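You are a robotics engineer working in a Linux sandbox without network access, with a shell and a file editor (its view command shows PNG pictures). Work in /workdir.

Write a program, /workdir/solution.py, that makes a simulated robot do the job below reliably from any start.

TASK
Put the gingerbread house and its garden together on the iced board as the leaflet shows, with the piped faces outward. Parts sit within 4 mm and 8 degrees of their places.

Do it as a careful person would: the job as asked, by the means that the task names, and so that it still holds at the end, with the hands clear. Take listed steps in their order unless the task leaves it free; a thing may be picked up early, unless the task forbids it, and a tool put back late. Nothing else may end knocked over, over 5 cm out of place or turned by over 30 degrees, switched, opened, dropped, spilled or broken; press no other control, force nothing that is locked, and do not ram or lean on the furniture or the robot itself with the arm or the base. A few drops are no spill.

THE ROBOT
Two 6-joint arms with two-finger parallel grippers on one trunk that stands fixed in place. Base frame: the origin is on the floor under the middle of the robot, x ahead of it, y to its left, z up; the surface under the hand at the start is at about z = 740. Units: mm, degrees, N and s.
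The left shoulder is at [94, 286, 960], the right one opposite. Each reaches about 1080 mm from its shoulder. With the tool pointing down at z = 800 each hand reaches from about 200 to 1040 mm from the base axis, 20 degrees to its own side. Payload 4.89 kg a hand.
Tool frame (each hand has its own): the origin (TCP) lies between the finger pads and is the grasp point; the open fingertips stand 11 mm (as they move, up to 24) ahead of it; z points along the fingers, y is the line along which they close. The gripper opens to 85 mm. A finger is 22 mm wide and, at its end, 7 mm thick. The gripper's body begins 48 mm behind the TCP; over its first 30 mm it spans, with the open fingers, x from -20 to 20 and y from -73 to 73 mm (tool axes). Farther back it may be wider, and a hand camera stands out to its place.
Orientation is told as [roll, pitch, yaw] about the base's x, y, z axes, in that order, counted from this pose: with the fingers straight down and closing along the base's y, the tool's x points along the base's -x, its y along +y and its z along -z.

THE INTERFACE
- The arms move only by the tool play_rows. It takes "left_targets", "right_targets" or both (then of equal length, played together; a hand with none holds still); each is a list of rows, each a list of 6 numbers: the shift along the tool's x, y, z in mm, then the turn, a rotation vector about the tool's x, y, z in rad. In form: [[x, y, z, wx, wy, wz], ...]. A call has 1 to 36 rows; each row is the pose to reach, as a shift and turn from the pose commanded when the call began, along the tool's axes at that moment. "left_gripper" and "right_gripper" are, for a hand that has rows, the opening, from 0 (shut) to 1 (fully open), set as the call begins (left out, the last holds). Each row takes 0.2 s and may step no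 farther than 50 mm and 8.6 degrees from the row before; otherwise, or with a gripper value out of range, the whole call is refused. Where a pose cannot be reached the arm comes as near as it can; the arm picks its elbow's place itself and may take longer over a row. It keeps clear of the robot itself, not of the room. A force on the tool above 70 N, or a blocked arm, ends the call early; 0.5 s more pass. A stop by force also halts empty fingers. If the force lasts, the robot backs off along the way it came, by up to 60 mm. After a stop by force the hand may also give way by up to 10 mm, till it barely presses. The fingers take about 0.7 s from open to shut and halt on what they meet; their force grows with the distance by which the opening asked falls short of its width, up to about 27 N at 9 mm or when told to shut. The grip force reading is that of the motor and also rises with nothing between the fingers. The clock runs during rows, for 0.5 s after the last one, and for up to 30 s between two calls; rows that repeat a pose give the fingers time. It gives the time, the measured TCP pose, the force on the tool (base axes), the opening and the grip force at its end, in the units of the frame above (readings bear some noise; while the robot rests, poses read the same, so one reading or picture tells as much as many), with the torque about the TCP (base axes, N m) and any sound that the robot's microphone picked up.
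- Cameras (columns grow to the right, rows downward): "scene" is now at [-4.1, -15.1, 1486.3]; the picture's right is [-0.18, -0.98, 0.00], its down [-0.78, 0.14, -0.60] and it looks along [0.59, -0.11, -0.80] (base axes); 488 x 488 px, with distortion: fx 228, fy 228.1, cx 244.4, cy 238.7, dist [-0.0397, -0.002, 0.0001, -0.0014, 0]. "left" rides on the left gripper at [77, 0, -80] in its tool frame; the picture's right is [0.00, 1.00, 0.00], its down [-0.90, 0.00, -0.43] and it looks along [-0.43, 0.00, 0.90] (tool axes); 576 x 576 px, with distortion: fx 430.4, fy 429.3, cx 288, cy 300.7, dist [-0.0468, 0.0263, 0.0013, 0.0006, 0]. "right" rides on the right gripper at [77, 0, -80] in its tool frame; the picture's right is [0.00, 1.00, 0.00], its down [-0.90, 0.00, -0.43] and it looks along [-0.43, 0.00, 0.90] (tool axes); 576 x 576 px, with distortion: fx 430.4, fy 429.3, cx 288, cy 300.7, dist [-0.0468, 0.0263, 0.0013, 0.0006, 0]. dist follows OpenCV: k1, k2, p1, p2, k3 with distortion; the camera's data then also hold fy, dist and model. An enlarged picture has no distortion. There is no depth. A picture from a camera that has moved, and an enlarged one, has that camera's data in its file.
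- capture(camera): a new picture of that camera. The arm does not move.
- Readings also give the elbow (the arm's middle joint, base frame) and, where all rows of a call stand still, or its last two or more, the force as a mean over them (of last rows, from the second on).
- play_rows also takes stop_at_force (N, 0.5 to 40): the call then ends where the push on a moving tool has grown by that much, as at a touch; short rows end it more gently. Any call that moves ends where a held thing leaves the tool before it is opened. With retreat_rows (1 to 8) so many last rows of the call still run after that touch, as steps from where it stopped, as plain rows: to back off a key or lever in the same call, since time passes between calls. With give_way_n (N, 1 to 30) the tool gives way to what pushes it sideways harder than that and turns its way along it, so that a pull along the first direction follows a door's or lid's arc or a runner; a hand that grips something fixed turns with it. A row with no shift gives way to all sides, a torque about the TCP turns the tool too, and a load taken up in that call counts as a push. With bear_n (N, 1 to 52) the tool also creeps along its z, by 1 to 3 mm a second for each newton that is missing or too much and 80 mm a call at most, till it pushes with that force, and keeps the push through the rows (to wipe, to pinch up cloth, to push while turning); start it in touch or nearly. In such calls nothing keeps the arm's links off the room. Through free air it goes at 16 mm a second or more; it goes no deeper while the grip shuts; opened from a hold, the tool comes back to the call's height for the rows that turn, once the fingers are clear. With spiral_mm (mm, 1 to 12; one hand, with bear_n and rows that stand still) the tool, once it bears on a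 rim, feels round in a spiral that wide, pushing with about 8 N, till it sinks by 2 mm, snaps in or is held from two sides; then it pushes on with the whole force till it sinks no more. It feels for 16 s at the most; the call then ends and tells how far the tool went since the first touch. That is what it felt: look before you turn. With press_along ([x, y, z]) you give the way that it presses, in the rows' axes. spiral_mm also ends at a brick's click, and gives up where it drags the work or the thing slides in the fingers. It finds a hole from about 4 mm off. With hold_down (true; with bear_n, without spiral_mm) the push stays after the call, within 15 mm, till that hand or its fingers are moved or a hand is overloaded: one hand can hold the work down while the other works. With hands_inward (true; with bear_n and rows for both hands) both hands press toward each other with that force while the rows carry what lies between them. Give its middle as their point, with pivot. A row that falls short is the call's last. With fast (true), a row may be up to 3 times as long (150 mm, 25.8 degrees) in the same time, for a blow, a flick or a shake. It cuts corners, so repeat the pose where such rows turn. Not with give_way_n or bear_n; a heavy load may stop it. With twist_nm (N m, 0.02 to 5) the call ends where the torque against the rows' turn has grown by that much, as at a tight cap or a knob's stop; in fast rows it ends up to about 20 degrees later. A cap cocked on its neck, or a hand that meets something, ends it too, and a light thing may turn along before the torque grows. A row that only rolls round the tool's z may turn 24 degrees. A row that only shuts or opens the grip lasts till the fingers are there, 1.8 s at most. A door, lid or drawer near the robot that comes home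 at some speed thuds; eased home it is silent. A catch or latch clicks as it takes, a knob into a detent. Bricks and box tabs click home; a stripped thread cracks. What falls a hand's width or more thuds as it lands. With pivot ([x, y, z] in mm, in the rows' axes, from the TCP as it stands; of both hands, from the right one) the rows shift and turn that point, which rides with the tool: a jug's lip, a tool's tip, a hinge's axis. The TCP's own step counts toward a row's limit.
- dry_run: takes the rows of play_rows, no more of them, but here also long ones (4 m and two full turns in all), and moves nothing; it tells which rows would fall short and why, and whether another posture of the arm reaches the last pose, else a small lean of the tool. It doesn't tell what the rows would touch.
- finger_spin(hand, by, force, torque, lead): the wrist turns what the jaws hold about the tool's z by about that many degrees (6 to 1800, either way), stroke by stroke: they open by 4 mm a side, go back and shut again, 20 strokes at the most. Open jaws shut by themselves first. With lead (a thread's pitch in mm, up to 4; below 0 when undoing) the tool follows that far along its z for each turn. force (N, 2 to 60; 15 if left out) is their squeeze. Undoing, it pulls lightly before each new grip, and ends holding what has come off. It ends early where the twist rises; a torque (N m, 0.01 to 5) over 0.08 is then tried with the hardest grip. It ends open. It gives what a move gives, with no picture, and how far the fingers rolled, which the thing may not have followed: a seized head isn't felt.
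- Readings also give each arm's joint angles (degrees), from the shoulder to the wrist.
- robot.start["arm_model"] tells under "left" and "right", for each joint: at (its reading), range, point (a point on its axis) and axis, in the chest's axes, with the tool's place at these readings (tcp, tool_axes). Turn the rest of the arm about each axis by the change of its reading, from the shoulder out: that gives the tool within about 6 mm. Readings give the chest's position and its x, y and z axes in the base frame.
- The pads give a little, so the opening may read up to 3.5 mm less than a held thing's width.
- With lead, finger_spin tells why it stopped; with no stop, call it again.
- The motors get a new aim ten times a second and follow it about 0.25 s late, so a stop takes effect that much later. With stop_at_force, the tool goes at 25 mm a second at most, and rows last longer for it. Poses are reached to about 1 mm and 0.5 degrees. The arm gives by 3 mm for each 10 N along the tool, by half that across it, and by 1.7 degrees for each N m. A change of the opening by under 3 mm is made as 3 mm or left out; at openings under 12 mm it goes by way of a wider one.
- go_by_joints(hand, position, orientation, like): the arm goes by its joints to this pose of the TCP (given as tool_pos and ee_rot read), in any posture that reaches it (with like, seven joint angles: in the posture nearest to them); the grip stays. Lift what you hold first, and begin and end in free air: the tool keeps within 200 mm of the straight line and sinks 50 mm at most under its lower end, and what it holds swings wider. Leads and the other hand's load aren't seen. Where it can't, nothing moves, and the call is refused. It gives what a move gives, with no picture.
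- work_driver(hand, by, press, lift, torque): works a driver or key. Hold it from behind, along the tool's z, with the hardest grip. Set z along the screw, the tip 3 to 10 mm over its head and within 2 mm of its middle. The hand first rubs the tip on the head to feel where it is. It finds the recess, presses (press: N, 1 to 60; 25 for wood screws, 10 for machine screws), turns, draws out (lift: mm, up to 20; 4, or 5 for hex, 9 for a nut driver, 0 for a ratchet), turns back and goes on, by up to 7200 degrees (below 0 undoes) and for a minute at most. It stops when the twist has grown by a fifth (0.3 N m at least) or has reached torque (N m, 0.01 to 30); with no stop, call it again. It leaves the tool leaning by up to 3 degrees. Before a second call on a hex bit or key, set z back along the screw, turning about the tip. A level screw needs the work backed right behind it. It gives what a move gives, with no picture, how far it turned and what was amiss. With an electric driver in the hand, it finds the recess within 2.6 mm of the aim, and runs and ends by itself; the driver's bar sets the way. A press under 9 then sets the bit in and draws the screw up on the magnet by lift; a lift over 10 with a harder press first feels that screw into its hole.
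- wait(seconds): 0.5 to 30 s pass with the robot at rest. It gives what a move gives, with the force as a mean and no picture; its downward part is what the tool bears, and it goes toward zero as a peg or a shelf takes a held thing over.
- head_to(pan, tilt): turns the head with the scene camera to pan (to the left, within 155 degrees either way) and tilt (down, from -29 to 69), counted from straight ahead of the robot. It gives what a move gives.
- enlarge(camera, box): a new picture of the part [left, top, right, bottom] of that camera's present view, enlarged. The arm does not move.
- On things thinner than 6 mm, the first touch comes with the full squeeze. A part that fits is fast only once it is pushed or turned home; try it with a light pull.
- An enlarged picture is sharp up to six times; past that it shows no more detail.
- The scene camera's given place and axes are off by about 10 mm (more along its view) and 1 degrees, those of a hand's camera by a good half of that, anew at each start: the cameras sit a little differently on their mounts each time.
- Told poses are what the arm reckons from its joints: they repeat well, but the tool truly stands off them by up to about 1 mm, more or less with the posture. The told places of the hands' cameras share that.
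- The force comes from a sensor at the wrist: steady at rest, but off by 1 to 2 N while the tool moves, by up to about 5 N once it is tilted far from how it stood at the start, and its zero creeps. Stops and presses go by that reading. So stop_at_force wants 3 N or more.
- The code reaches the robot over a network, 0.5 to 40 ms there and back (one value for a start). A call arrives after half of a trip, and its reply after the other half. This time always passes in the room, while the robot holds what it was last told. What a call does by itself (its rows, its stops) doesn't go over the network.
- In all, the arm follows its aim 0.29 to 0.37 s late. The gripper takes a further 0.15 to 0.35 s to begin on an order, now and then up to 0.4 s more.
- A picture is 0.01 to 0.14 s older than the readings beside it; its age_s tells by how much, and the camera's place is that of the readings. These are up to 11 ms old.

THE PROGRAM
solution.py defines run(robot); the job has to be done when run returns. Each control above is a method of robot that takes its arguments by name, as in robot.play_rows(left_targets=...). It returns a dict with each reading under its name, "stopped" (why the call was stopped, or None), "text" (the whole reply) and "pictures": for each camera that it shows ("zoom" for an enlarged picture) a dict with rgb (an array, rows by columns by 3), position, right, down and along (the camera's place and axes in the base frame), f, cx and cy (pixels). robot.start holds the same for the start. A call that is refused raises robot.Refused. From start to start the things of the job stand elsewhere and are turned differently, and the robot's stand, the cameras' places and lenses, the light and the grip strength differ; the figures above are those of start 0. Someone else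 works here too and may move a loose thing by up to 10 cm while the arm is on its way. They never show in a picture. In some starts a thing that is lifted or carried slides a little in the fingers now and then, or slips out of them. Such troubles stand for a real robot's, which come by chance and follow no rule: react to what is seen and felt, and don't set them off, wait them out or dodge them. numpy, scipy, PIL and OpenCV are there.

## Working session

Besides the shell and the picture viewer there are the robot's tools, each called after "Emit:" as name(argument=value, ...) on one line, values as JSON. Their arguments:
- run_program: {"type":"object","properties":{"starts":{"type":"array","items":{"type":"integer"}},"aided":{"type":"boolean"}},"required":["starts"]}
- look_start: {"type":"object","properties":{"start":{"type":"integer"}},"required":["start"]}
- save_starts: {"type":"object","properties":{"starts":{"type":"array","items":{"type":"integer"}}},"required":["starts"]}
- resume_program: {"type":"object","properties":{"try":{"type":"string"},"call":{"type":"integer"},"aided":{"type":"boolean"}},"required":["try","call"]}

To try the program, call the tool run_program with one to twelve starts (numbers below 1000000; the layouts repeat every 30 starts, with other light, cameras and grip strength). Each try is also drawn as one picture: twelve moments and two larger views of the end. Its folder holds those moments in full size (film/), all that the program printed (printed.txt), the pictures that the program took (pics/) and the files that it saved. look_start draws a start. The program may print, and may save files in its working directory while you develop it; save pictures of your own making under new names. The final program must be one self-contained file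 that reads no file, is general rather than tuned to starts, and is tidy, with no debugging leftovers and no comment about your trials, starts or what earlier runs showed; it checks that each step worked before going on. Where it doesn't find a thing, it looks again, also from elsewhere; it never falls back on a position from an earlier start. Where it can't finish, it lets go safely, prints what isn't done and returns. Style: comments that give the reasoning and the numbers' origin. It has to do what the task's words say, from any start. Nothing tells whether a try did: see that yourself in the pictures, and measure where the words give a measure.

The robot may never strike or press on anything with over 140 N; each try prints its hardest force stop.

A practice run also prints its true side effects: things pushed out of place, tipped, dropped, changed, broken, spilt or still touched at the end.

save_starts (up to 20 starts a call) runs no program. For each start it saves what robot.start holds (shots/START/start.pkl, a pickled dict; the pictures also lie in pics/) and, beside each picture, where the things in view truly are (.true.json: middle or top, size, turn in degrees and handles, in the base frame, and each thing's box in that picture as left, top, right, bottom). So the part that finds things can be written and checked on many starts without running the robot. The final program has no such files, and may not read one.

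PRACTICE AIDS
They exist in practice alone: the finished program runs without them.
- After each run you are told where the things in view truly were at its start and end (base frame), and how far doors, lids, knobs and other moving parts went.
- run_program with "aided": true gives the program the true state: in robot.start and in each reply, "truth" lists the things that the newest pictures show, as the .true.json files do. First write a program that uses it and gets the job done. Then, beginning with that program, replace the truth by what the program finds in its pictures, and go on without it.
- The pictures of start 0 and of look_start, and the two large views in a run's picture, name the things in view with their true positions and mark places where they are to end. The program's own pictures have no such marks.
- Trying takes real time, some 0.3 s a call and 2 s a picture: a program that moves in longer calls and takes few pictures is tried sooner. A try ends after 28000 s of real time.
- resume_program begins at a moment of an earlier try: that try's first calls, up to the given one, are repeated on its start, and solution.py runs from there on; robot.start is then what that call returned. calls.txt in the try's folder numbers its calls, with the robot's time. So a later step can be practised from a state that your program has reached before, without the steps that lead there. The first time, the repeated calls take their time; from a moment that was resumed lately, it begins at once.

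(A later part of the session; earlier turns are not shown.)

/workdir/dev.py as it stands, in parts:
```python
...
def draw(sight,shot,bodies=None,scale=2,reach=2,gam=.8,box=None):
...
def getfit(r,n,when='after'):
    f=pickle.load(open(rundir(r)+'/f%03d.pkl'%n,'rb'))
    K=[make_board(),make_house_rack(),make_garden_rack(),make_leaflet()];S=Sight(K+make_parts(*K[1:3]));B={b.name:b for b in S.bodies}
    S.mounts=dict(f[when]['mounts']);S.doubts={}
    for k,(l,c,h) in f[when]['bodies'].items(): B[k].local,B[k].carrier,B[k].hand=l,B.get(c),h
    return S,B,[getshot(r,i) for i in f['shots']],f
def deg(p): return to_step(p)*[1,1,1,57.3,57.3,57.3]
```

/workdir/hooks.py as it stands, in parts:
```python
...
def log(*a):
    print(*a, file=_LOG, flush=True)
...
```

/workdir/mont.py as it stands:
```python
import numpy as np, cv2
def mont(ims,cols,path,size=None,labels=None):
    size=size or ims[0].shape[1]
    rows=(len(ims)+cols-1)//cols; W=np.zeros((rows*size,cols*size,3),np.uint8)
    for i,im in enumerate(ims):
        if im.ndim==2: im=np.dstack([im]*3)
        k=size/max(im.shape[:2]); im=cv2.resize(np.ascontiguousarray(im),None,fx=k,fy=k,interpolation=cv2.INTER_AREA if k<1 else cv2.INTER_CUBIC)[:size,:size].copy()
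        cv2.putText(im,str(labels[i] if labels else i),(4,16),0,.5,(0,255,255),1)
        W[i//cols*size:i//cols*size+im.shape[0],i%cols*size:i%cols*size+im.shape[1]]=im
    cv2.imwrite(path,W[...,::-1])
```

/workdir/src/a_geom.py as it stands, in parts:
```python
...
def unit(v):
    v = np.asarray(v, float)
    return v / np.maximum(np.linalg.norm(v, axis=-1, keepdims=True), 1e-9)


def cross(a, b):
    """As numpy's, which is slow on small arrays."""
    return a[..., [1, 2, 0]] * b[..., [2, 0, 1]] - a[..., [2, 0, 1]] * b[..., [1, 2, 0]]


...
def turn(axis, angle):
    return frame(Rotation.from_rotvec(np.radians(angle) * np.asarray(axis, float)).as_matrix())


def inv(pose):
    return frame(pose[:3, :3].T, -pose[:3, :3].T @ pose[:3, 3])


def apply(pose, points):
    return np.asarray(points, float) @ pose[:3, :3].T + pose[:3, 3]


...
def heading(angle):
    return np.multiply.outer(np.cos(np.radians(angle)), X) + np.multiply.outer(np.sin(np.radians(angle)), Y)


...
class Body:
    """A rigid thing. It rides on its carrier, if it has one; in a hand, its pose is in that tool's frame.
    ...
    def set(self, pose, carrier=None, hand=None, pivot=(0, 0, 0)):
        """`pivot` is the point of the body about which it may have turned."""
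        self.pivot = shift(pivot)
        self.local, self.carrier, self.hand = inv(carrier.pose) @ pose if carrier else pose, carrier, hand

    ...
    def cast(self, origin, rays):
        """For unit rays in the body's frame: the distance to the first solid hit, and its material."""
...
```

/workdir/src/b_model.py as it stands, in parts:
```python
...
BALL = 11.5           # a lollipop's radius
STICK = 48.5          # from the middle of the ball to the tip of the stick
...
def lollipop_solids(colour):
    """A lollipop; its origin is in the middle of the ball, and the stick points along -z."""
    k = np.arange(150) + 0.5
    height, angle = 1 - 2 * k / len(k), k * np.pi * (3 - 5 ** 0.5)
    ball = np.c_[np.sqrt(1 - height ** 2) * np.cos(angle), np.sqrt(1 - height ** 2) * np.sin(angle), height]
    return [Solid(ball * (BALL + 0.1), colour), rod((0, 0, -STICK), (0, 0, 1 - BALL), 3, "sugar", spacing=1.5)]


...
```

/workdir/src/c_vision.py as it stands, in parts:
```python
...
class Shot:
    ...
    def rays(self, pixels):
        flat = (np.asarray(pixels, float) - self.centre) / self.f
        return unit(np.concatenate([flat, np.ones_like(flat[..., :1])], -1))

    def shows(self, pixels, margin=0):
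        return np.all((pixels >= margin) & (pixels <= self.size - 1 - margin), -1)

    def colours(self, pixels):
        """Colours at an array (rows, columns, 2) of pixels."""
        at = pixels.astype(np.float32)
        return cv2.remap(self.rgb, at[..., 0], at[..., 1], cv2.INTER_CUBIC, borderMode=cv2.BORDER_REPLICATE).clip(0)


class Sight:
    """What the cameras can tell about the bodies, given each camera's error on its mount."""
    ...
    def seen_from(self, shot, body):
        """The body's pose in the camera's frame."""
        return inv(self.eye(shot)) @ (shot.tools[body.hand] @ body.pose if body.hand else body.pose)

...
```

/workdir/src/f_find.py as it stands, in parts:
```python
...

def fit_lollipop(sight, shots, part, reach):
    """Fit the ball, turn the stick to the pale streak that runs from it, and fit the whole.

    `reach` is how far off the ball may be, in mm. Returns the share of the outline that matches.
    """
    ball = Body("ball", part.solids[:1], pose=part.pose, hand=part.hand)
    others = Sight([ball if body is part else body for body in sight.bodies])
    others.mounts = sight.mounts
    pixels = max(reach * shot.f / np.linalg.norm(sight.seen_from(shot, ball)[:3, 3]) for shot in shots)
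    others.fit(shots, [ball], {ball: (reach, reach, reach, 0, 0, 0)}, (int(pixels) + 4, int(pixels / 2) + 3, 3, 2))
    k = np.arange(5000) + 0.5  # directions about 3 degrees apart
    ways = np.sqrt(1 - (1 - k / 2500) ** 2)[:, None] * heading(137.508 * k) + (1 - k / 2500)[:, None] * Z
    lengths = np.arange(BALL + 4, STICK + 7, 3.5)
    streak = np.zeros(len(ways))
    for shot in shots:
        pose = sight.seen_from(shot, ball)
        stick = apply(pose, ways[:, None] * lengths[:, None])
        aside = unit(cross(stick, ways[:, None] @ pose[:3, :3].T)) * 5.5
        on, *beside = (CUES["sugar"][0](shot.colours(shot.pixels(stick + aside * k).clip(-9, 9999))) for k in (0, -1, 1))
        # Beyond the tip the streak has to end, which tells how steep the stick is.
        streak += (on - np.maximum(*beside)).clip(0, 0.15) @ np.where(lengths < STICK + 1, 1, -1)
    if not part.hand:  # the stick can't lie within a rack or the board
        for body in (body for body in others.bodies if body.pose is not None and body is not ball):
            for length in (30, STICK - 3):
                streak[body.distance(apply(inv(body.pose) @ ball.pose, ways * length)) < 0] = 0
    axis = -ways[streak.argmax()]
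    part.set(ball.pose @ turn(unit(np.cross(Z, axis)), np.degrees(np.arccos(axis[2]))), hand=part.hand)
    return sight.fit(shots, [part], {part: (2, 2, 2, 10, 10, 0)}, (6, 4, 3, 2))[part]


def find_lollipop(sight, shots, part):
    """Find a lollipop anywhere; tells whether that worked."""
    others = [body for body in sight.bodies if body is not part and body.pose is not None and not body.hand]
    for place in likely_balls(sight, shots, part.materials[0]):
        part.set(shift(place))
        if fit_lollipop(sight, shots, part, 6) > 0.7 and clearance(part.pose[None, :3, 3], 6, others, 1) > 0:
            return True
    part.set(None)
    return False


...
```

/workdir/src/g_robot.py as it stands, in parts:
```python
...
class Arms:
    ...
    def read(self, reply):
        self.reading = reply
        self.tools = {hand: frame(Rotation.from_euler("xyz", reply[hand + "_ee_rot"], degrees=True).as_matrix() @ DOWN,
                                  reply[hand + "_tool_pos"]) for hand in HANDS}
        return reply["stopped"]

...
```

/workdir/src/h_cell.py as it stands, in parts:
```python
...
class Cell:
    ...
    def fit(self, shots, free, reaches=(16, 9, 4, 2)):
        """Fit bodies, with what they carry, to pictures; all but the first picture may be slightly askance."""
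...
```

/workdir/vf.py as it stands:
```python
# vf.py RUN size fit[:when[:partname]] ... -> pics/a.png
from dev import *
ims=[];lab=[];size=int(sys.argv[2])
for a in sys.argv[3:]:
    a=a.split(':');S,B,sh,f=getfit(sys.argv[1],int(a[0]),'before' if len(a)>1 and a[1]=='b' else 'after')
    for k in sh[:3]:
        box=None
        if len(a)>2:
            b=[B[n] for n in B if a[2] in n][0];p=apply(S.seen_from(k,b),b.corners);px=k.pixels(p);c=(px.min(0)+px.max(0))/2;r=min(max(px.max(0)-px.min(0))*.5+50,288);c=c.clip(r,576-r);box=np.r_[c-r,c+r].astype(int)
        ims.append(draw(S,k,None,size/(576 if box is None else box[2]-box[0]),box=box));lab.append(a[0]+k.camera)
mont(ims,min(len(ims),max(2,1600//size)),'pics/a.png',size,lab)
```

```bash
cd /workdir; cat dev.py; cat runs/019_start3/log.txt | tail -80; ls runs/019_start3 | head -20
```

```text
import glob,pickle,os,sys,json,time
for _f in sorted(glob.glob('/workdir/src/*.py')): exec(compile(open(_f).read(),_f,'exec'))
from mont import mont
np.set_printoptions(suppress=True,precision=2,linewidth=170)
def draw(sight,shot,bodies=None,scale=2,reach=2,gam=.8,box=None):
    box=np.array(box if box is not None else [0,0,*shot.size])
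    im=cv2.resize((255*(shot.rgb.clip(0,255)/255)**gam).astype('u1')[box[1]:box[3],box[0]:box[2]],None,fx=scale,fy=scale,interpolation=cv2.INTER_CUBIC)
    for b in sight.bodies if bodies is None else bodies:
        if b.pose is None or not len(b.edges): continue
        o=sight.outline(shot,b);p=o[0];t,f=sight.match(shot,b,o,reach);px=shot.pixels(apply(sight.seen_from(shot,b),p))
        for a,ok in zip(px,f):
            c=tuple(int(v) for v in ((a-box[:2]+.5)*scale-.5)*16);cv2.circle(im,c,12,(0,255,255) if ok else (255,0,255),-1,cv2.LINE_AA,4)
    return im
def unpack(d):
    s=Shot.__new__(Shot);s.camera=d['camera'];s.told=d['told'];s.f=d['f'];s.centre=d['centre'];s.rgb=d['rgb'].astype('f4');s.size=np.array(s.rgb.shape[1::-1]);s.tools=d['tools']
    w=d['w'] if isinstance(d['w'],dict) else dict(left=85,right=85);s.grippers=[gripper(min(round(w[h]),85),h) for h in HANDS]
    return s
def survey(s):
    return [unpack(d) for d in pickle.load(open(sorted(glob.glob(f'/workdir/runs/*_start{s}/survey.pkl'))[-1],'rb'))]
def truth(s):
    T={}
    for c in('scene','left','right'):
        for t in json.load(open(f'/workdir/shots/{s%30}/pics/000_{c}.true.json'))['things']: T[t['name'],tuple(t['centre'])]=t
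    return list(T.values())
def world(s):
    T=truth(s);P=lambda t:shift(*t['centre'][:2],740)@turn(Z,t['yaw'])
    K=board,A,B,leaf=[make_board(),make_house_rack(),make_garden_rack(),make_leaflet()];PARTS=make_parts(A,B)
    board.set(P([t for t in T if t['name'][:4]=='iced'][0]))
    l=[t for t in T if t['name']=='leaflet'];leaf.set(P(l[0] if l else dict(centre=[980,-53],yaw=-141)))
    A.set(P([t for t in T if t['name']=='door gable'][0])@shift(0,-30,0))
    a,b=[[t for t in T if t['name'].startswith(k)][0] for k in('tall','short')]
    B.set(P(dict(centre=(np.array(a['centre'])+b['centre'])/2,yaw=a['yaw'])))
    for p in PARTS[-2:]:
        t=[t for t in T if t['name']==p.name]
        if t: t=t[0];p.truth=t;p.set(shift(t['centre'])@turn(Z,t['yaw']-90)@turn(Y,t['tilt'])@shift(0,0,30-11.5))
    return K,PARTS
SV=[2,10,22,26,6,19,28,24,27,9]

def rundir(r): return sorted(glob.glob('/workdir/runs/*'+str(r)))[-1]
def getshot(r,n): return unpack(pickle.load(open(rundir(r)+'/s%03d.pkl'%n,'rb')))
def getfit(r,n,when='after'):
    f=pickle.load(open(rundir(r)+'/f%03d.pkl'%n,'rb'))
    K=[make_board(),make_house_rack(),make_garden_rack(),make_leaflet()];S=Sight(K+make_parts(*K[1:3]));B={b.name:b for b in S.bodies}
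    S.mounts=dict(f[when]['mounts']);S.doubts={}
    for k,(l,c,h) in f[when]['bodies'].items(): B[k].local,B[k].carrier,B[k].hand=l,B.get(c),h
    return S,B,[getshot(r,i) for i in f['shots']],f
def deg(p): return to_step(p)*[1,1,1,57.3,57.3,57.3]
   width 9.6 force 36.9
put call 268 candy stick ('left', 'last', 'tilt 0/0')
   fit 32 [96, 97, 98] candy stick [-0.4 -0.7  0.4 -0.  -0.2 -0.4] 0.86; board [-0.9 -0.4 -0.1  0.   0.  -0. ] 0.68;
   fit 33 [99, 100, 101] candy stick [-0.1  0.   0.1 -0.  -0.1  0. ] 0.87; board [-0.3 -0.1 -0.2  0.   0.  -0. ] 0.70;
   fit 34 [102, 103, 104] candy stick [ 0.6 -0.1  1.5 -0.  -0.  -0.1] 0.94;
   => off [ 0.62 -0.09  1.47 -0.   -0.02 -0.12]
plan call 288 tall tree
take call 288 tall tree ('right', 'last', 'tilt 15/15')
   fit 35 [105, 106, 107] board [-1.1  0.   0.   0.   0.  -0.4] 0.15; garden rack [ 1.4 -1.  -0.3  0.   0.   0.1] 0.94; tall tree [-0.1  0.2 -0.  -0.2  0.   0. ] 0.96;
   width 6.1 force 35.1
put call 303 tall tree ('right', 'last', 'tilt 15/15')
   fit 36 [108, 109, 110] tall tree [ 0.2 -0.7  0.3 -0.6 -0.3  0.4] 0.82; board [ 1.2  0.8 -0.1  0.   0.   0.4] 0.86;
   fit 37 [111, 112, 113] tall tree [ 0.1  0.8  0.4  0.   0.1 -0.1] 0.83; board [-0.2  0.1 -0.   0.   0.   0.1] 0.81;
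   STOP call 319 stopped in row 6 (right hand): the force on the tool changed by as much as was asked; the  [0.7, -1.4, 0.5] [-1.5, -0.6, 1.5]
   fit 38 [114, 115, 116] tall tree [ 0.1 -0.  -0.  -0.   0.  -0.1] 0.79; board [0.2 0.1 0.1 0.  0.  0. ] 0.82;
   STOP call 329 stopped in row 6 (right hand): the force on the tool changed by as much as was asked; the  [1.4, -1.2, 0.8] [-1.1, -0.5, 1.3]
feel_in call 329 right
   STOP call 330 stopped in row 5 (right hand): it sank and bears again, or is held from two sides; the com [1.0, -1.4, 1.0] [-0.6, -0.5, 1.5]
t: 478.6
left_tool_pos: [499.1, 404.2, 1308.6]
left_ee_rot: [0.1, -34.4, -62.7]
left_ft_force: [1.0, -1.4, 1.0]
left_mean force: [1.07, -1.17, 0.81]
left_torque: [0.27, 0.2, -0.05]
left_gripper_width: 18.9
left_grip_force: 0.0
left_joint angles: [-35.7, -13.2, 0.0, 81.6, 62.8, 56.0, -100.1]
left_elbow: [-15.1, 358.2, 1374.1]
right_tool_pos: [799.4, -189.1, 820.0]
right_ee_rot: [-0.2, -14.7, 94.2]

   fit 39 [117, 118, 119] board [ 0.1 -0.3 -0.1  0.   0.  -0. ] 0.78; tall tree [-0.4  0.3 -0.4  1.1 -0.2  0.3] 0.84;
   => off [ 0.61 -0.24 -0.18  0.46  0.03  0.62]
plan call 335 short tree
take call 335 short tree ('left', 'last', 'tilt 15/15')
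   fit 40 [120, 121, 122] garden rack [-1.2  0.7  0.2  0.   0.  -0.1] 0.98; short tree [ 0.1 -0.1 -0.3 -0.1  0.1 -0.3] 0.95;
   width 6.4 force 35.8
put call 349 short tree ('left', 'last', 'tilt 15/15')
   fit 41 [123, 124, 125] short tree [-0.1 -0.6  0.4 -0.3  0.1 -0.1] 0.85; board [-1.8  0.  -0.   0.   0.  -0.1] 0.62;
   fit 42 [126, 127, 128] short tree [ 0.1 -0.2 -0.1  0.   0.2  0. ] 0.87; board [ 0.3 -0.1  0.3  0.   0.   0. ] 0.53;
   fit 43 [129, 130, 131] board [ 0.7 -0.3  0.   0.   0.  -0.1] 0.67; garden rack [ 1.6 -0.2 -0.1  0.   0.  -0. ] 0.89; short tree [-0.5  0.8 -0.4 -0.9  0.2 -0.4] 0.94;
   => off [ 0.25  0.14  0.12 -0.7   0.16 -0.47]
plan call 370 fence
take call 370 fence ('left', 'last', 'tilt 37/37')
   fit 44 [132, 133, 134] garden rack [ 0.   0.5 -0.7  0.   0.   0. ] 0.90; fence [ 0.1  0.4 -0.2  0.4  0.1 -0.2] 0.90;
   width 4.8 force 33.5
put call 383 fence ('left', 'last', 'tilt 37/37')
   fit 45 [135, 136, 137] fence [ 0.6  2.1  0.5  0.7 -0.  -0.4] 0.68; board [ 1.6  0.5 -0.4  0.   0.   0.1] 0.74;
   fit 46 [138, 139, 140] fence [-0.2  0.2  0.5  0.   0.1 -0.1] 0.67; board [ 0.   0.   0.1  0.   0.  -0. ] 0.72;
   fit 47 [141, 142, 143] board [-0.3  0.2 -0.6  0.   0.  -0.1] 0.70; fence [ 0.1  0.9 -0.2 -0.9 -0.  -0.5] 0.83;
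   => off [ 0.72  1.41  0.23  3.24  0.01 -0.45]
plan call 403 red lollipop
take call 403 red lollipop ('left', 'spare', 'tilt 23/58')
   fit 48 [144, 145, 146] garden rack [-1.9 -0.2 -0.1  0.   0.   0.1] 0.96; red lollipop [-0.5 -0.7 -1.9  0.3  2.6 -0. ] 0.93;
   width 22.1 force 5.0
put call 417 red lollipop ('left', 'spare', 'tilt 23/58')
   fit 49 [147, 148, 149] red lollipop [ 1.5  0.5  0.  -0.5 -1.2 -0. ] 0.82; garden rack [ 1.7  0.5 -0.8  0.   0.  -0.2] 0.88;
   fit 50 [150, 151, 152] red lollipop [ 0.3 -0.1 -0.1 -0.2  0.1 -0. ] 0.80; garden rack [ 0.1 -0.  -0.7  0.   0.  -0. ] 0.85;
   fit 51 [153, 154, 155] red lollipop [ 0.5 -0.1  0.   0.   1.8  0. ] 0.76; garden rack [ 0.2 -0.2 -0.5  0.   0.   0. ] 0.85;
   fit 52 [156, 157, 158] garden rack [-0.4  0.6 -0.5  0.   0.  -0. ] 0.86; red lollipop [-1.6 -0.8 -0.3  0.7 -1.3 -0. ] 0.70;
take call 441 red lollipop ('right', 'last', 'tilt 12/12')
   fit 53 [159, 160, 161] garden rack [-0.  -1.5 -0.3  0.   0.   0.1] 0.93; red lollipop [ 1.6 -0.   0.4  0.1  0.2  0. ] 0.87;
   width 22.1 force 4.0
put call 455 red lollipop ('right', 'last', 'tilt 12/12')
   fit 54 [162, 163, 164] red lollipop [ 1.5  0.3 -0.6 -7.5  3.2 -0. ] 0.57; board [-0.7 -0.3 -0.   0.   0.   0.1] 0.79;
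   fit 55 [165, 166, 167] red lollipop [-0.1 -0.1  0.2 -6.4 -1.8 -0. ] 0.58; board [-0.1  0.2  0.   0.   0.  -0. ] 0.81;
   fit 56 [168, 169, 170] red lollipop [-0.3  0.  -0.4 -3.2 -6.1 -0. ] 0.87; board [-0.  -0.1  0.   0.   0.  -0. ] 0.82;
   fit 57 [171, 172, 173] board [-0.1 -0.1 -0.3  0.   0.  -0. ] 0.82; red lollipop [ 0.2  0.  -0.2  1.1 -1.6  0. ] 0.04;
   => off [   0.19    0.36   -0.81   -8.19   -3.4  -104.76]
plan call 480 yellow lollipop
take call 480 yellow lollipop ('left', 'last', 'tilt 29/54')
   fit 58 [174, 175, 176] garden rack [ 0.4 -0.2  0.1  0.   0.  -0.1] 0.91; yellow lollipop [ 0.8 -1.2 -0.5  0.1  1.4 -0. ] 1.00;
   width 21.8 force 7.0
put call 493 yellow lollipop ('left', 'last', 'tilt 29/54')
   fit 59 [177, 178, 179] yellow lollipop [ 2.1  0.7  0.7  0.6  2.5 -0. ] 0.47; board [ 0.6  0.5 -1.2  0.   0.   0.1] 0.66;
   fit 60 [180, 181, 182] yellow lollipop [ 0.3 -0.4 -0.3  0.6 -3.3  0. ] 0.42; board [ 0.3 -0.1 -1.   0.   0.  -0.1] 0.64;
   fit 61 [183, 184, 185] yellow lollipop [-0.1 -0.2  0.3  0.3  3.8  0. ] 0.55; board [-0.2 -0.  -0.8  0.   0.   0.1] 0.71;
   fit 62 [186, 187, 188] board [ 0.1 -0.  -1.1  0.   0.  -0.1] 0.63; yellow lollipop [ 0.6 -0.2  0.2  0.  -0.7 -0. ] 0.67;
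   => off [ 0.61 -0.46 -0.16 -0.18  3.09 14.76]
real 1051s
calls.txt
f001.pkl
f002.pkl
f003.pkl
f004.pkl
f005.pkl
f006.pkl
f007.pkl
f008.pkl
f009.pkl
f010.pkl
f011.pkl
f012.pkl
f013.pkl
f014.pkl
f015.pkl
f016.pkl
f017.pkl
f018.pkl
f019.pkl
```

```bash
cd /workdir; export OMP_NUM_THREADS=1 OPENBLAS_NUM_THREADS=1; python3 vf.py 019_start3 500 54:a:red 55:a:red 56:a:red
```

```text
(no output)
```

View /workdir/pics/a.png

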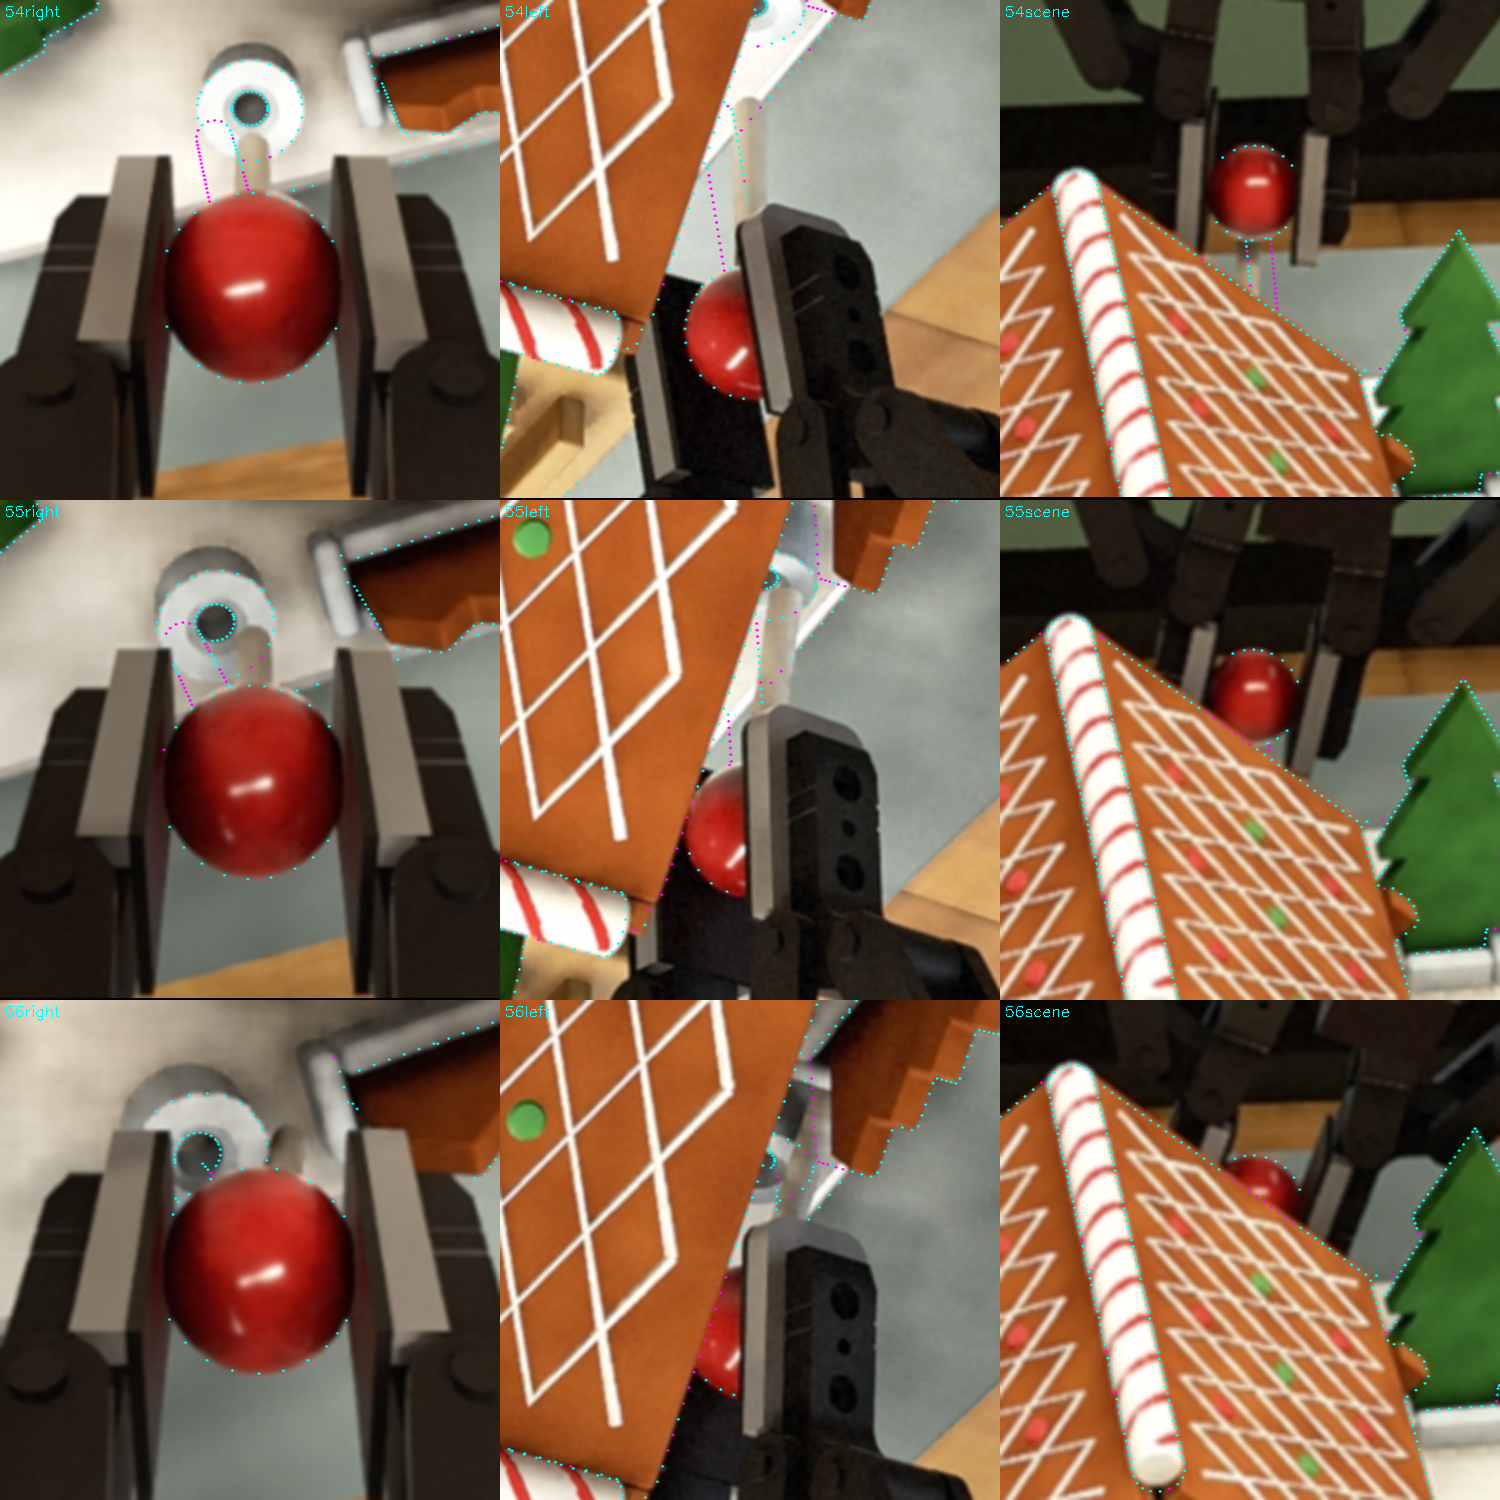

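```bash
cd /workdir; export OMP_NUM_THREADS=1 OPENBLAS_NUM_THREADS=1; tail -32 runs/019_start2/log.txt; python3 vf.py 019_start2 400 63:a:yellow 64:a:yellow 65:a:yellow 59:a:red 60:a:red 61:a:red 62:a:red 66:a:yellow
```

```text
   fit 50 [150, 151, 152] fence [-0.2 -0.1 -0.2 -0.1  0.1 -0.1] 0.89; board [ 0.1  0.1  0.7  0.   0.  -0. ] 0.75;
   fit 51 [153, 154, 155] board [-0.3 -0.1  0.6  0.   0.  -0. ] 0.64; fence [-0.9  0.7 -0.  -2.6 -0.   0.3] 0.95;
   => off [-0.48  0.84 -0.44  1.85 -0.04  0.19]
plan call 436 red lollipop
take call 436 red lollipop ('left', 'spare', 'tilt 20/22')
   fit 52 [156, 157, 158] garden rack [-1.7  1.4 -0.   0.   0.   0.1] 0.92; red lollipop [-0.4  0.1  1.1 -0.1  0.7  0. ] 0.82;
   width 22.0 force 3.9
put call 451 red lollipop ('left', 'spare', 'tilt 20/22')
   fit 53 [159, 160, 161] red lollipop [-0.8 -0.7  0.6  4.1 -4.6  0. ] 0.54;
   fit 54 [162, 163, 164] red lollipop [-0.3 -0.  -0.2 -4.3  5.7 -0. ] 0.74;
   fit 55 [165, 166, 167] red lollipop [-0.   0.   0.1 -0.1 -0.2  0. ] 0.97;
   fit 56 [168, 169, 170] garden rack [ 1.1 -1.  -0.1  0.   0.  -0.2] 0.90; red lollipop [-1.   0.2 -0.  -0.2  0.4  0. ] 0.94;
take call 476 red lollipop ('right', 'last', 'tilt 22/58')
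   fit 57 [171, 172, 173] garden rack [ 1.2 -0.6 -0.2  0.   0.   0.2] 0.98; red lollipop [-0.5 -0.3 -1.6 -0.4 -0.7 -0. ] 0.90;
   width 22.0 force 2.9
put call 489 red lollipop ('right', 'last', 'tilt 22/58')
   fit 58 [174, 175, 176] red lollipop [ 0.7 -0.8  0.1 -2.1  3.3 -0. ] 0.46; board [ 0.9 -0.1  0.5  0.   0.   0.1] 0.68;
   fit 59 [177, 178, 179] red lollipop [-0.  -0.  -0.  -0.1 -0.2  0. ] 0.51; board [-0.2 -0.1  0.5  0.   0.  -0. ] 0.69;
   fit 60 [180, 181, 182] red lollipop [0.  0.1 0.1 1.5 0.1 0. ] 0.58; board [-0.1  0.2  0.4  0.   0.  -0. ] 0.71;
   fit 61 [183, 184, 185] board [-0.2  0.5  0.3  0.   0.   0. ] 0.66; house rack [ 2.2 -1.5  0.5  0.   0.  -0. ] 0.93; red lollipop [ -2.2   5.1  -0.7 -13.5   1.9  -0. ] 0.55;
   => off [  3.27   3.52  -0.03  -9.69   8.61 -59.77]
plan call 514 yellow lollipop
take call 514 yellow lollipop ('right', 'last', 'tilt 22/61')
   fit 62 [186, 187, 188] board [ 0.3 -1.2  0.2  0.   0.  -0. ] 0.46; garden rack [-0.6  1.  -0.4  0.   0.  -0.1] 0.92; yellow lollipop [-0.3  0.5 -1.2 -0.1  1.2  0. ] 0.79;
   width 21.5 force 4.5
put call 527 yellow lollipop ('right', 'last', 'tilt 22/61')
   fit 63 [189, 190, 191] yellow lollipop [-0.2 -0.5 -1.1 -0.1  8.4  0. ] 0.47; board [-0.3  1.2  0.5  0.   0.  -0.2] 0.70;
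   fit 64 [192, 193, 194] yellow lollipop [-0.7 -0.4  0.7  1.3  4.4 -0. ] 0.53; board [0.7 0.3 0.3 0.  0.  0. ] 0.70;
   fit 65 [195, 196, 197] yellow lollipop [-0.5  0.2 -0.7 -0.9  3.7 -0. ] 0.49; board [-0.1 -0.1  0.3  0.   0.  -0. ] 0.64;
   fit 66 [198, 199, 200] board [-0.  -0.   0.2  0.   0.   0. ] 0.70; yellow lollipop [ 0.1  4.7  0.3 -5.5  6.1  0. ] 0.24;
   => off [   3.28   -1.99   -0.37    8.26   12.61 -134.31]
real 1144s
```

View /workdir/pics/a.png

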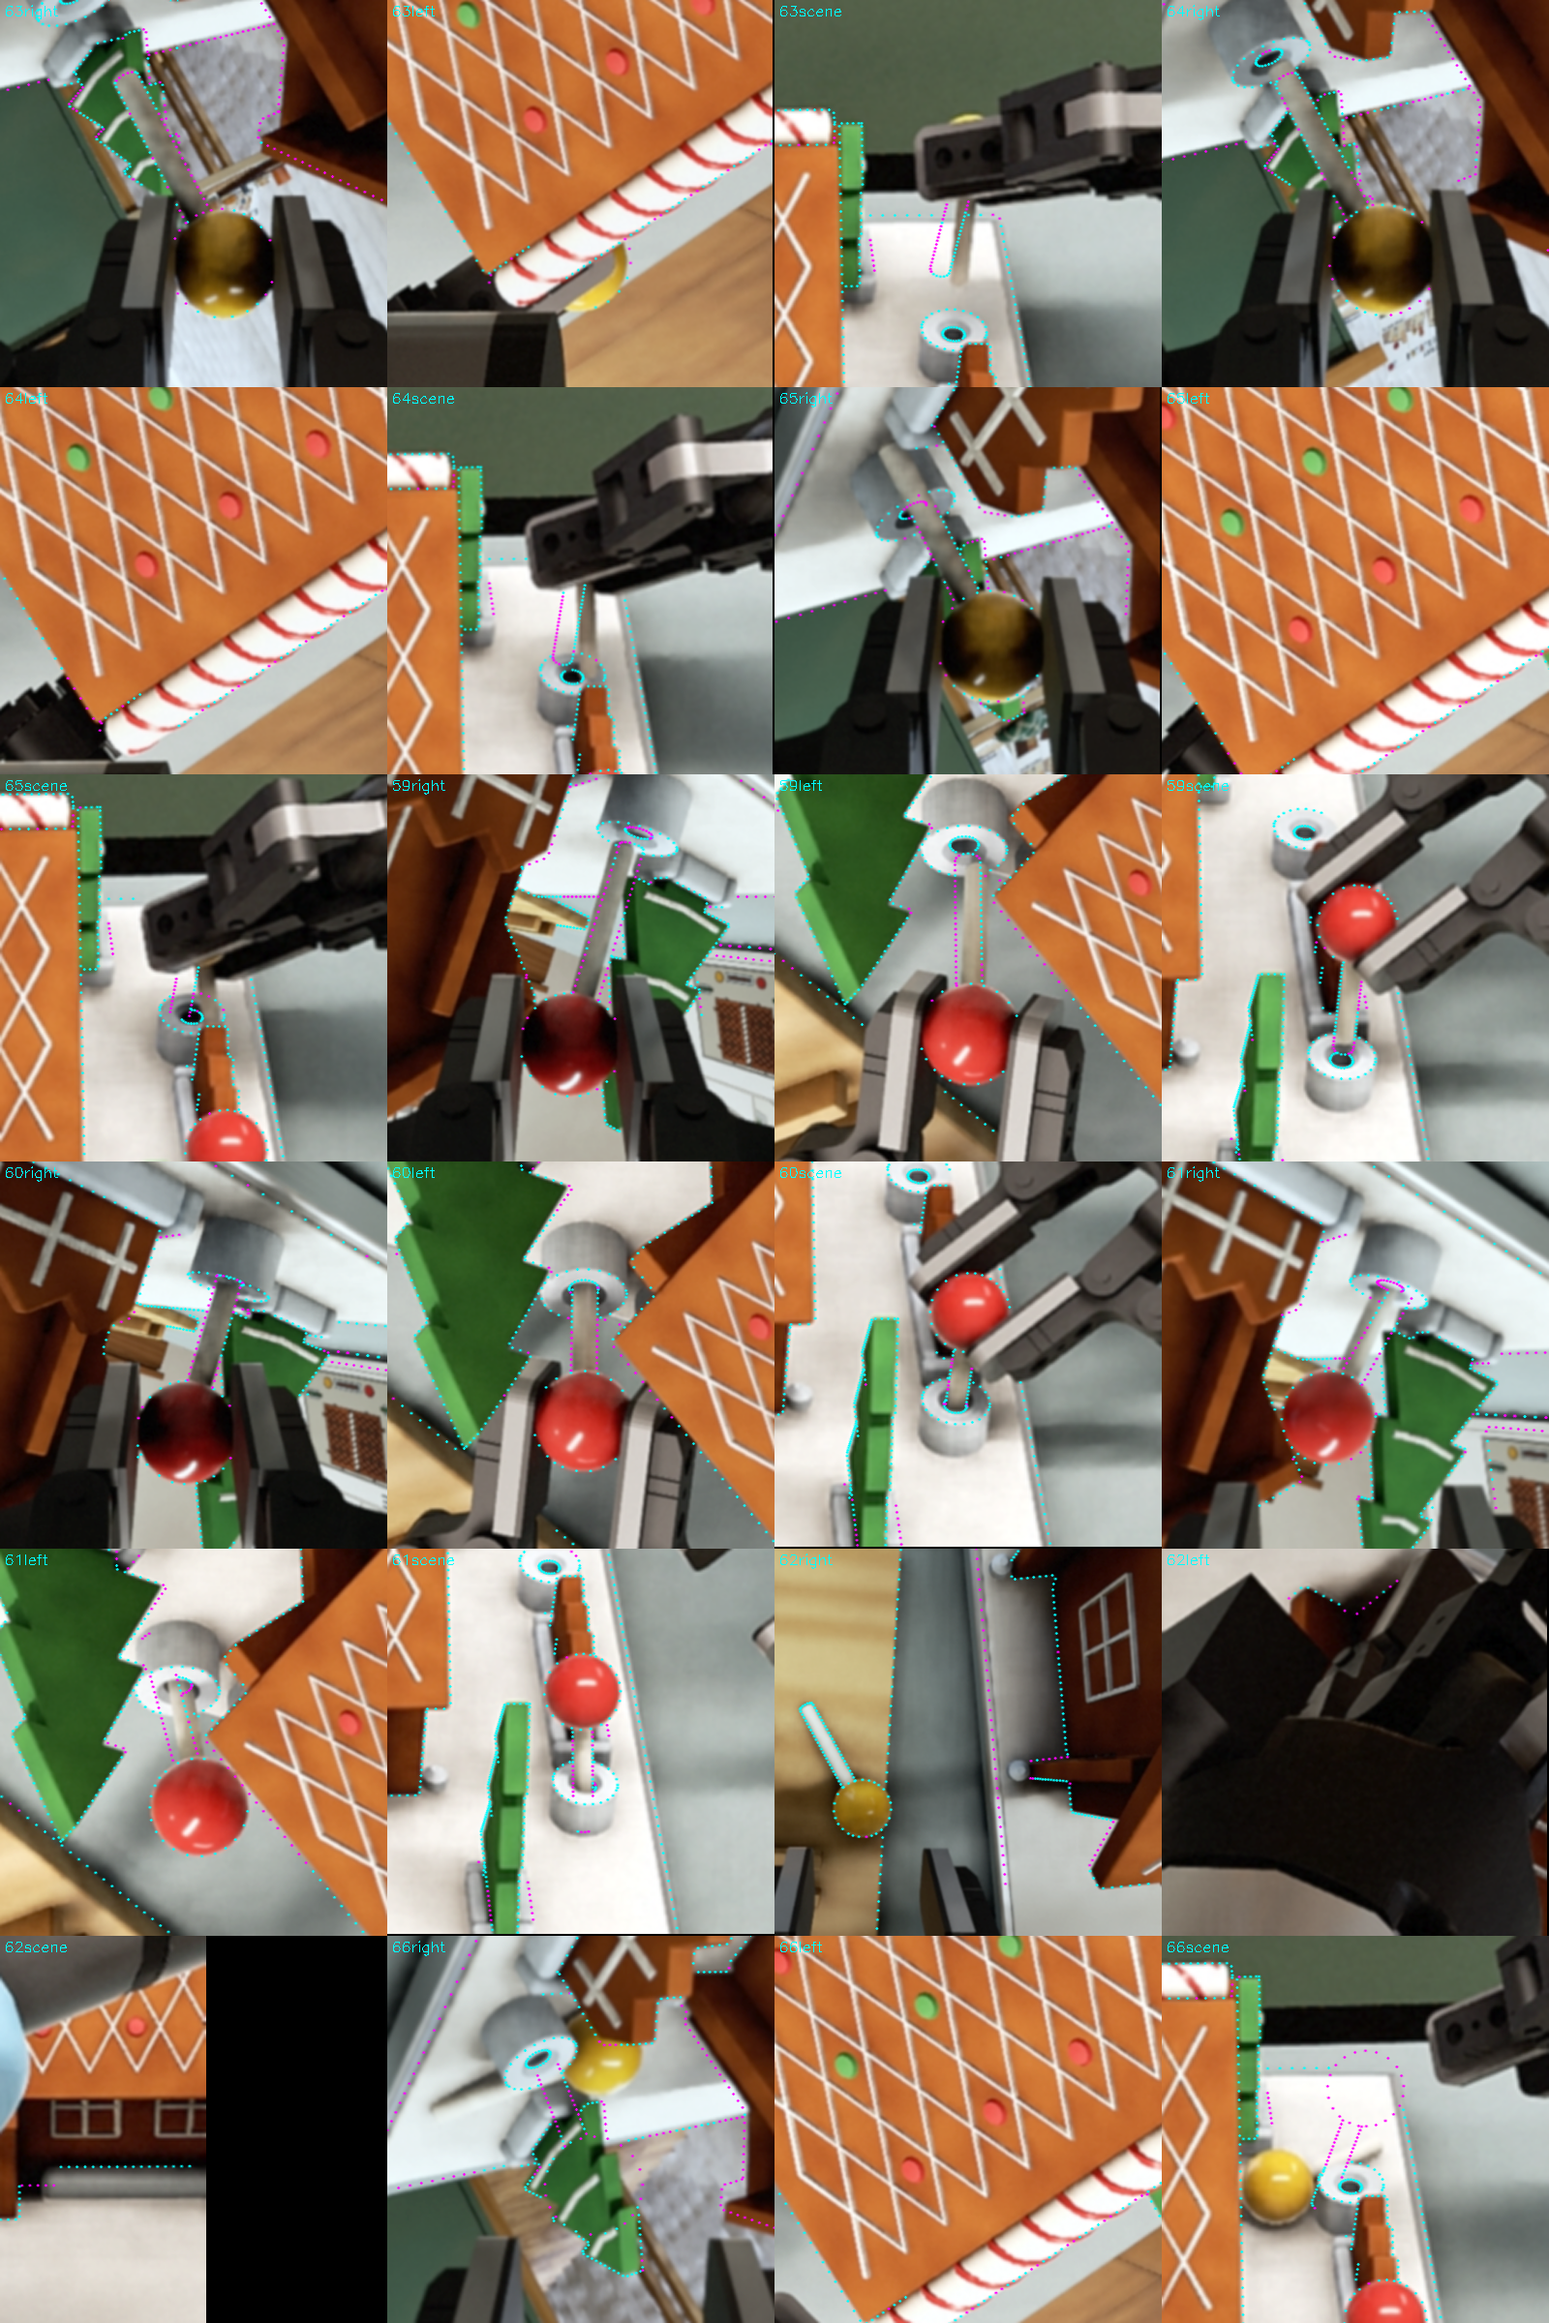

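```bash
cd /workdir
python3 - <<'E'
import re
p='/workdir/src/f_find.py';s=open(p).read()
a=s.index('def fit_lollipop');b=s.index('def find_lollipop')
s=s[:a]+'''def streaks(sight, shot, ball, ways):
    """For directions from a lollipop's ball, how much like its stick the picture looks there.

    The stick is a pale bar, which may be lighter or darker than what lies behind it.
    """
    pose = sight.seen_from(shot, ball)
    lengths = np.arange(BALL + 2.5, STICK + 7, 3)
    stick = apply(pose, ways[:, None] * lengths[:, None])
    aside = unit(cross(stick, ways[:, None] @ pose[:3, :3].T))
    before, first, second, after = (np.log(shot.colours(shot.pixels(stick + aside * mm).clip(-9, 9999)) + 12)
                                    for mm in (-4.8, -1.3, 1.3, 4.8))
    left, within, right = (np.linalg.norm(a - b, axis=-1) for a, b in ((before, first), (first, second), (second, after)))
    pale = ((0.55 - np.ptp(first + second, axis=-1) / 2) / 0.15).clip(0, 1)
    bar = (np.minimum(left, right) - within / 2).clip(0, 0.2) * pale
    # A coarse depth map round the ball tells which places are hidden.
    size = 1.5 * shot.f / pose[2, 3]
    cells, which = np.unique((shot.pixels(stick) / size).round() @ (1, 1j), return_inverse=True)
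    pixels = np.c_[cells.real, cells.imag] * size
    depth = (sight.cast(shot, shot.rays(pixels))[0] * np.where(shot.shows(pixels, 6), 1, -1))[which.reshape(bar.shape)]
    # Beyond the tip the streak has to end, which tells how steep the stick is.
    return (bar * (depth > np.linalg.norm(stick, axis=-1) - 3)) @ np.where(lengths < STICK, 1, -1)


def fit_lollipop(sight, shots, part, reach, cone):
    """Fit the ball, turn the stick to the streak that runs from it, and fit the whole.

    The ball may be off by `reach` and the stick by `cone`. Returns the share of the outline that matches.
    """
    ball = Body("ball", part.solids[:1], pose=part.pose, hand=part.hand)
    others = Sight([ball if body is part else body for body in sight.bodies])
    others.mounts = sight.mounts
    pixels = max(reach * shot.f / np.linalg.norm(sight.seen_from(shot, ball)[:3, 3]) for shot in shots)
    others.fit(shots, [ball], {ball: (reach, reach, reach, 0, 0, 0)}, (int(pixels) + 4, int(pixels / 2) + 3, 3, 2))
    k = np.arange(8000) + 0.5  # directions about 2.3 degrees apart
    ways = np.sqrt(1 - (1 - k / 4000) ** 2)[:, None] * heading(137.508 * k) + (k / 4000 - 1)[:, None] * Z
    off = np.degrees(np.arccos(-ways[:, 2])) / cone
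    ways, off = ways[off < 2], off[off < 2]
    axis = -ways[np.argmax((sum(streaks(others, shot, ball, ways) for shot in shots) + 0.2) * np.exp(-off ** 2 / 4))]
    part.set(ball.pose @ turn(unit(np.cross(Z, axis)), np.degrees(np.arccos(axis[2]))), part.carrier, part.hand)
    return sight.fit(shots, [part], {part: (1, 1, 1, 3, 3, 0)}, (5, 3, 2))[part]


'''+s[b:]
s=s.replace("fit_lollipop(sight, shots, part, 6) > 0.7","fit_lollipop(sight, shots, part, 6, 999) > 0.7")
open(p,'w').write(s)
p='/workdir/src/b_model.py';s=open(p).read()
s=s.replace('3, "sugar", spacing=1.5)]','3, "stick", spacing=1.5)]')
open(p,'w').write(s)
E
cat > t.py <<'E'
from dev import *
ims=[];lab=[]
for r,ns in (('019_start3',(48,49,50,51,52,53,54,55,56,58,59,60,61,62)),('019_start2',(52,53,54,55,56,57,58,59,60,61,62,63,64,65))):
  for n in ns:
    S,B,sh,f=getfit(r,n,'after');S0,B0,_,_=getfit(r,n,'before')
    nm=[k for k in f['free'] if 'lolli' in k][0];p=B[nm];old=p.local;p.local=B0[nm].local;prior=p.local
    t=time.time();share=fit_lollipop(S,sh,p,3,12)
    print(r,n,p.hand,'%.2f'%share,'d',deg(inv(prior)@p.local).round(1),'tip',apply(p.pose,(0,0,-STICK)).round(1),'%.1fs'%(time.time()-t))
    if (r[-1],n) in [('3',54),('3',55),('3',56),('3',59),('3',61),('2',53),('2',58),('2',60),('2',61),('2',63),('2',64),('2',65)]:
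      for k in sh:
        px=k.pixels(apply(S.seen_from(k,p),p.corners));c=(px.min(0)+px.max(0))/2;rr=min(max(px.max(0)-px.min(0))*.5+30,240);c=c.clip(rr,k.size[0]-rr);box=np.r_[c-rr,c+rr].astype(int)
        ims.append(draw(S,k,[p],260/(box[2]-box[0]),box=box));lab.append(str(n)+k.camera)
mont(ims,6,'pics/a.png',260,lab)
E
export OMP_NUM_THREADS=1 OPENBLAS_NUM_THREADS=1; python3 t.py
```

```text
019_start3 48 None 0.93 d [-0.8 -0.7 -2.   0.2  2.2 -0. ] tip [775.2 339.  741.3] 0.1s
019_start3 49 left 0.90 d [ 1.9  0.6 -0.  -0.7 -0.6  0. ] tip [36.7 -0.4 43.3] 0.1s
019_start3 50 left 0.91 d [ 0.4 -0.   0.  -0.2  0.5  0. ] tip [36.7 -0.3 43.2] 0.1s
019_start3 51 left 0.89 d [ 0.8 -0.2 -0.1  0.   2.5  0. ] tip [36.2 -0.1 44.2] 0.1s
019_start3 52 None 0.92 d [-1.7 -0.8 -0.3  0.5 -2.   0. ] tip [805.4 156.8 748.6] 0.1s
019_start3 53 None 0.94 d [ 1.7  0.1  0.5 -0.6  0.5  0. ] tip [807.  156.9 749.2] 0.1s
019_start3 54 right 0.79 d [ 1.4  0.5 -0.5 -0.5  6.6  0. ] tip [-5.5  0.  58.9] 0.1s
019_start3 55 right 0.91 d [-0.1 -0.1  0.2  4.9 -4.5 -0. ] tip [-12.   -2.   57.7] 0.1s
019_start3 56 right 0.83 d [ 0.7  0.6 -1.8 11.8 -3.  -0.3] tip [-13.2  -1.3  59.4] 0.1s
019_start3 58 None 0.99 d [ 0.7 -1.2 -0.6  0.2  1.1  0. ] tip [606.5 237.7 741.1] 0.1s
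019_start3 59 left 0.87 d [ 2.3  0.4  0.7  1.1 -1.7 -0. ] tip [29.  22.4 45.9] 0.1s
019_start3 60 left 0.82 d [ 0.5 -0.5 -0.1  1.  -3.7 -0. ] tip [29.  22.3 46.1] 0.1s
019_start3 61 left 0.85 d [-0.1 -0.1  0.2  0.4  1.6  0. ] tip [27.7 22.1 47.6] 0.1s
019_start3 62 None 0.92 d [ 0.7 -0.2  0.3  0.3  8.   0.1] tip [821.8 -40.5 755. ] 0.1s
019_start2 52 None 0.85 d [-0.6  0.1  1.   0.   0.3 -0. ] tip [955.7 165.7 742.1] 0.1s
019_start2 53 left 0.97 d [-1.  -0.7  0.6 -0.3  0.9  0. ] tip [-52.1  -1.2  12.3] 0.1s
019_start2 54 left 0.96 d [-0.5 -0.1 -0.2 -4.3  5.5 -0. ] tip [-52.5  -1.1  12.6] 0.1s
019_start2 55 left 0.97 d [-0.1 -0.   0.1 -0.  -0.3  0. ] tip [-52.3  -1.1  12.4] 0.1s
019_start2 56 None 0.92 d [-1.1  0.1 -0.1 -0.  -0.1  0. ] tip [575.6 211.8 742.1] 0.1s
019_start2 57 None 0.96 d [-0.7 -0.3 -1.6 -0.3 -1.4 -0. ] tip [575.8 213.1 743.3] 0.1s
019_start2 58 right 0.89 d [ 0.7 -0.5  0.1  0.   0.9 -0. ] tip [35.8 13.1 41.7] 0.1s
019_start2 59 right 0.93 d [-0.   0.4  0.1  2.2 -2.7 -0. ] tip [35.9 13.  41.5] 0.1s
019_start2 60 right 0.96 d [-0.1  0.3  0.1  1.1 -0.4  0. ] tip [34.6 14.  43. ] 0.1s
019_start2 61 None 0.82 d [-2.2  5.1 -0.6 -6.4  7.7  0.2] tip [ 798.6 -167.3  756.4] 0.1s
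019_start2 62 None 0.80 d [-0.6  0.4 -1.4  0.  -1.7  0. ] tip [858.1  81.1 754. ] 0.1s
019_start2 63 right 0.85 d [ 0.4 -0.9 -0.3 -0.7 -0.2 -0. ] tip [ 31.5 -22.8  41.1] 0.1s
019_start2 64 right 0.88 d [ -2.5  -0.3   0.7  -0.5 -12.1   0.1] tip [ 31.1 -22.8  40.9] 0.1s
019_start2 65 right 0.59 d [ -1.8   0.1  -1.1  -9.4 -11.8   0.1] tip [ 32.3 -17.1  46. ] 0.1s
```

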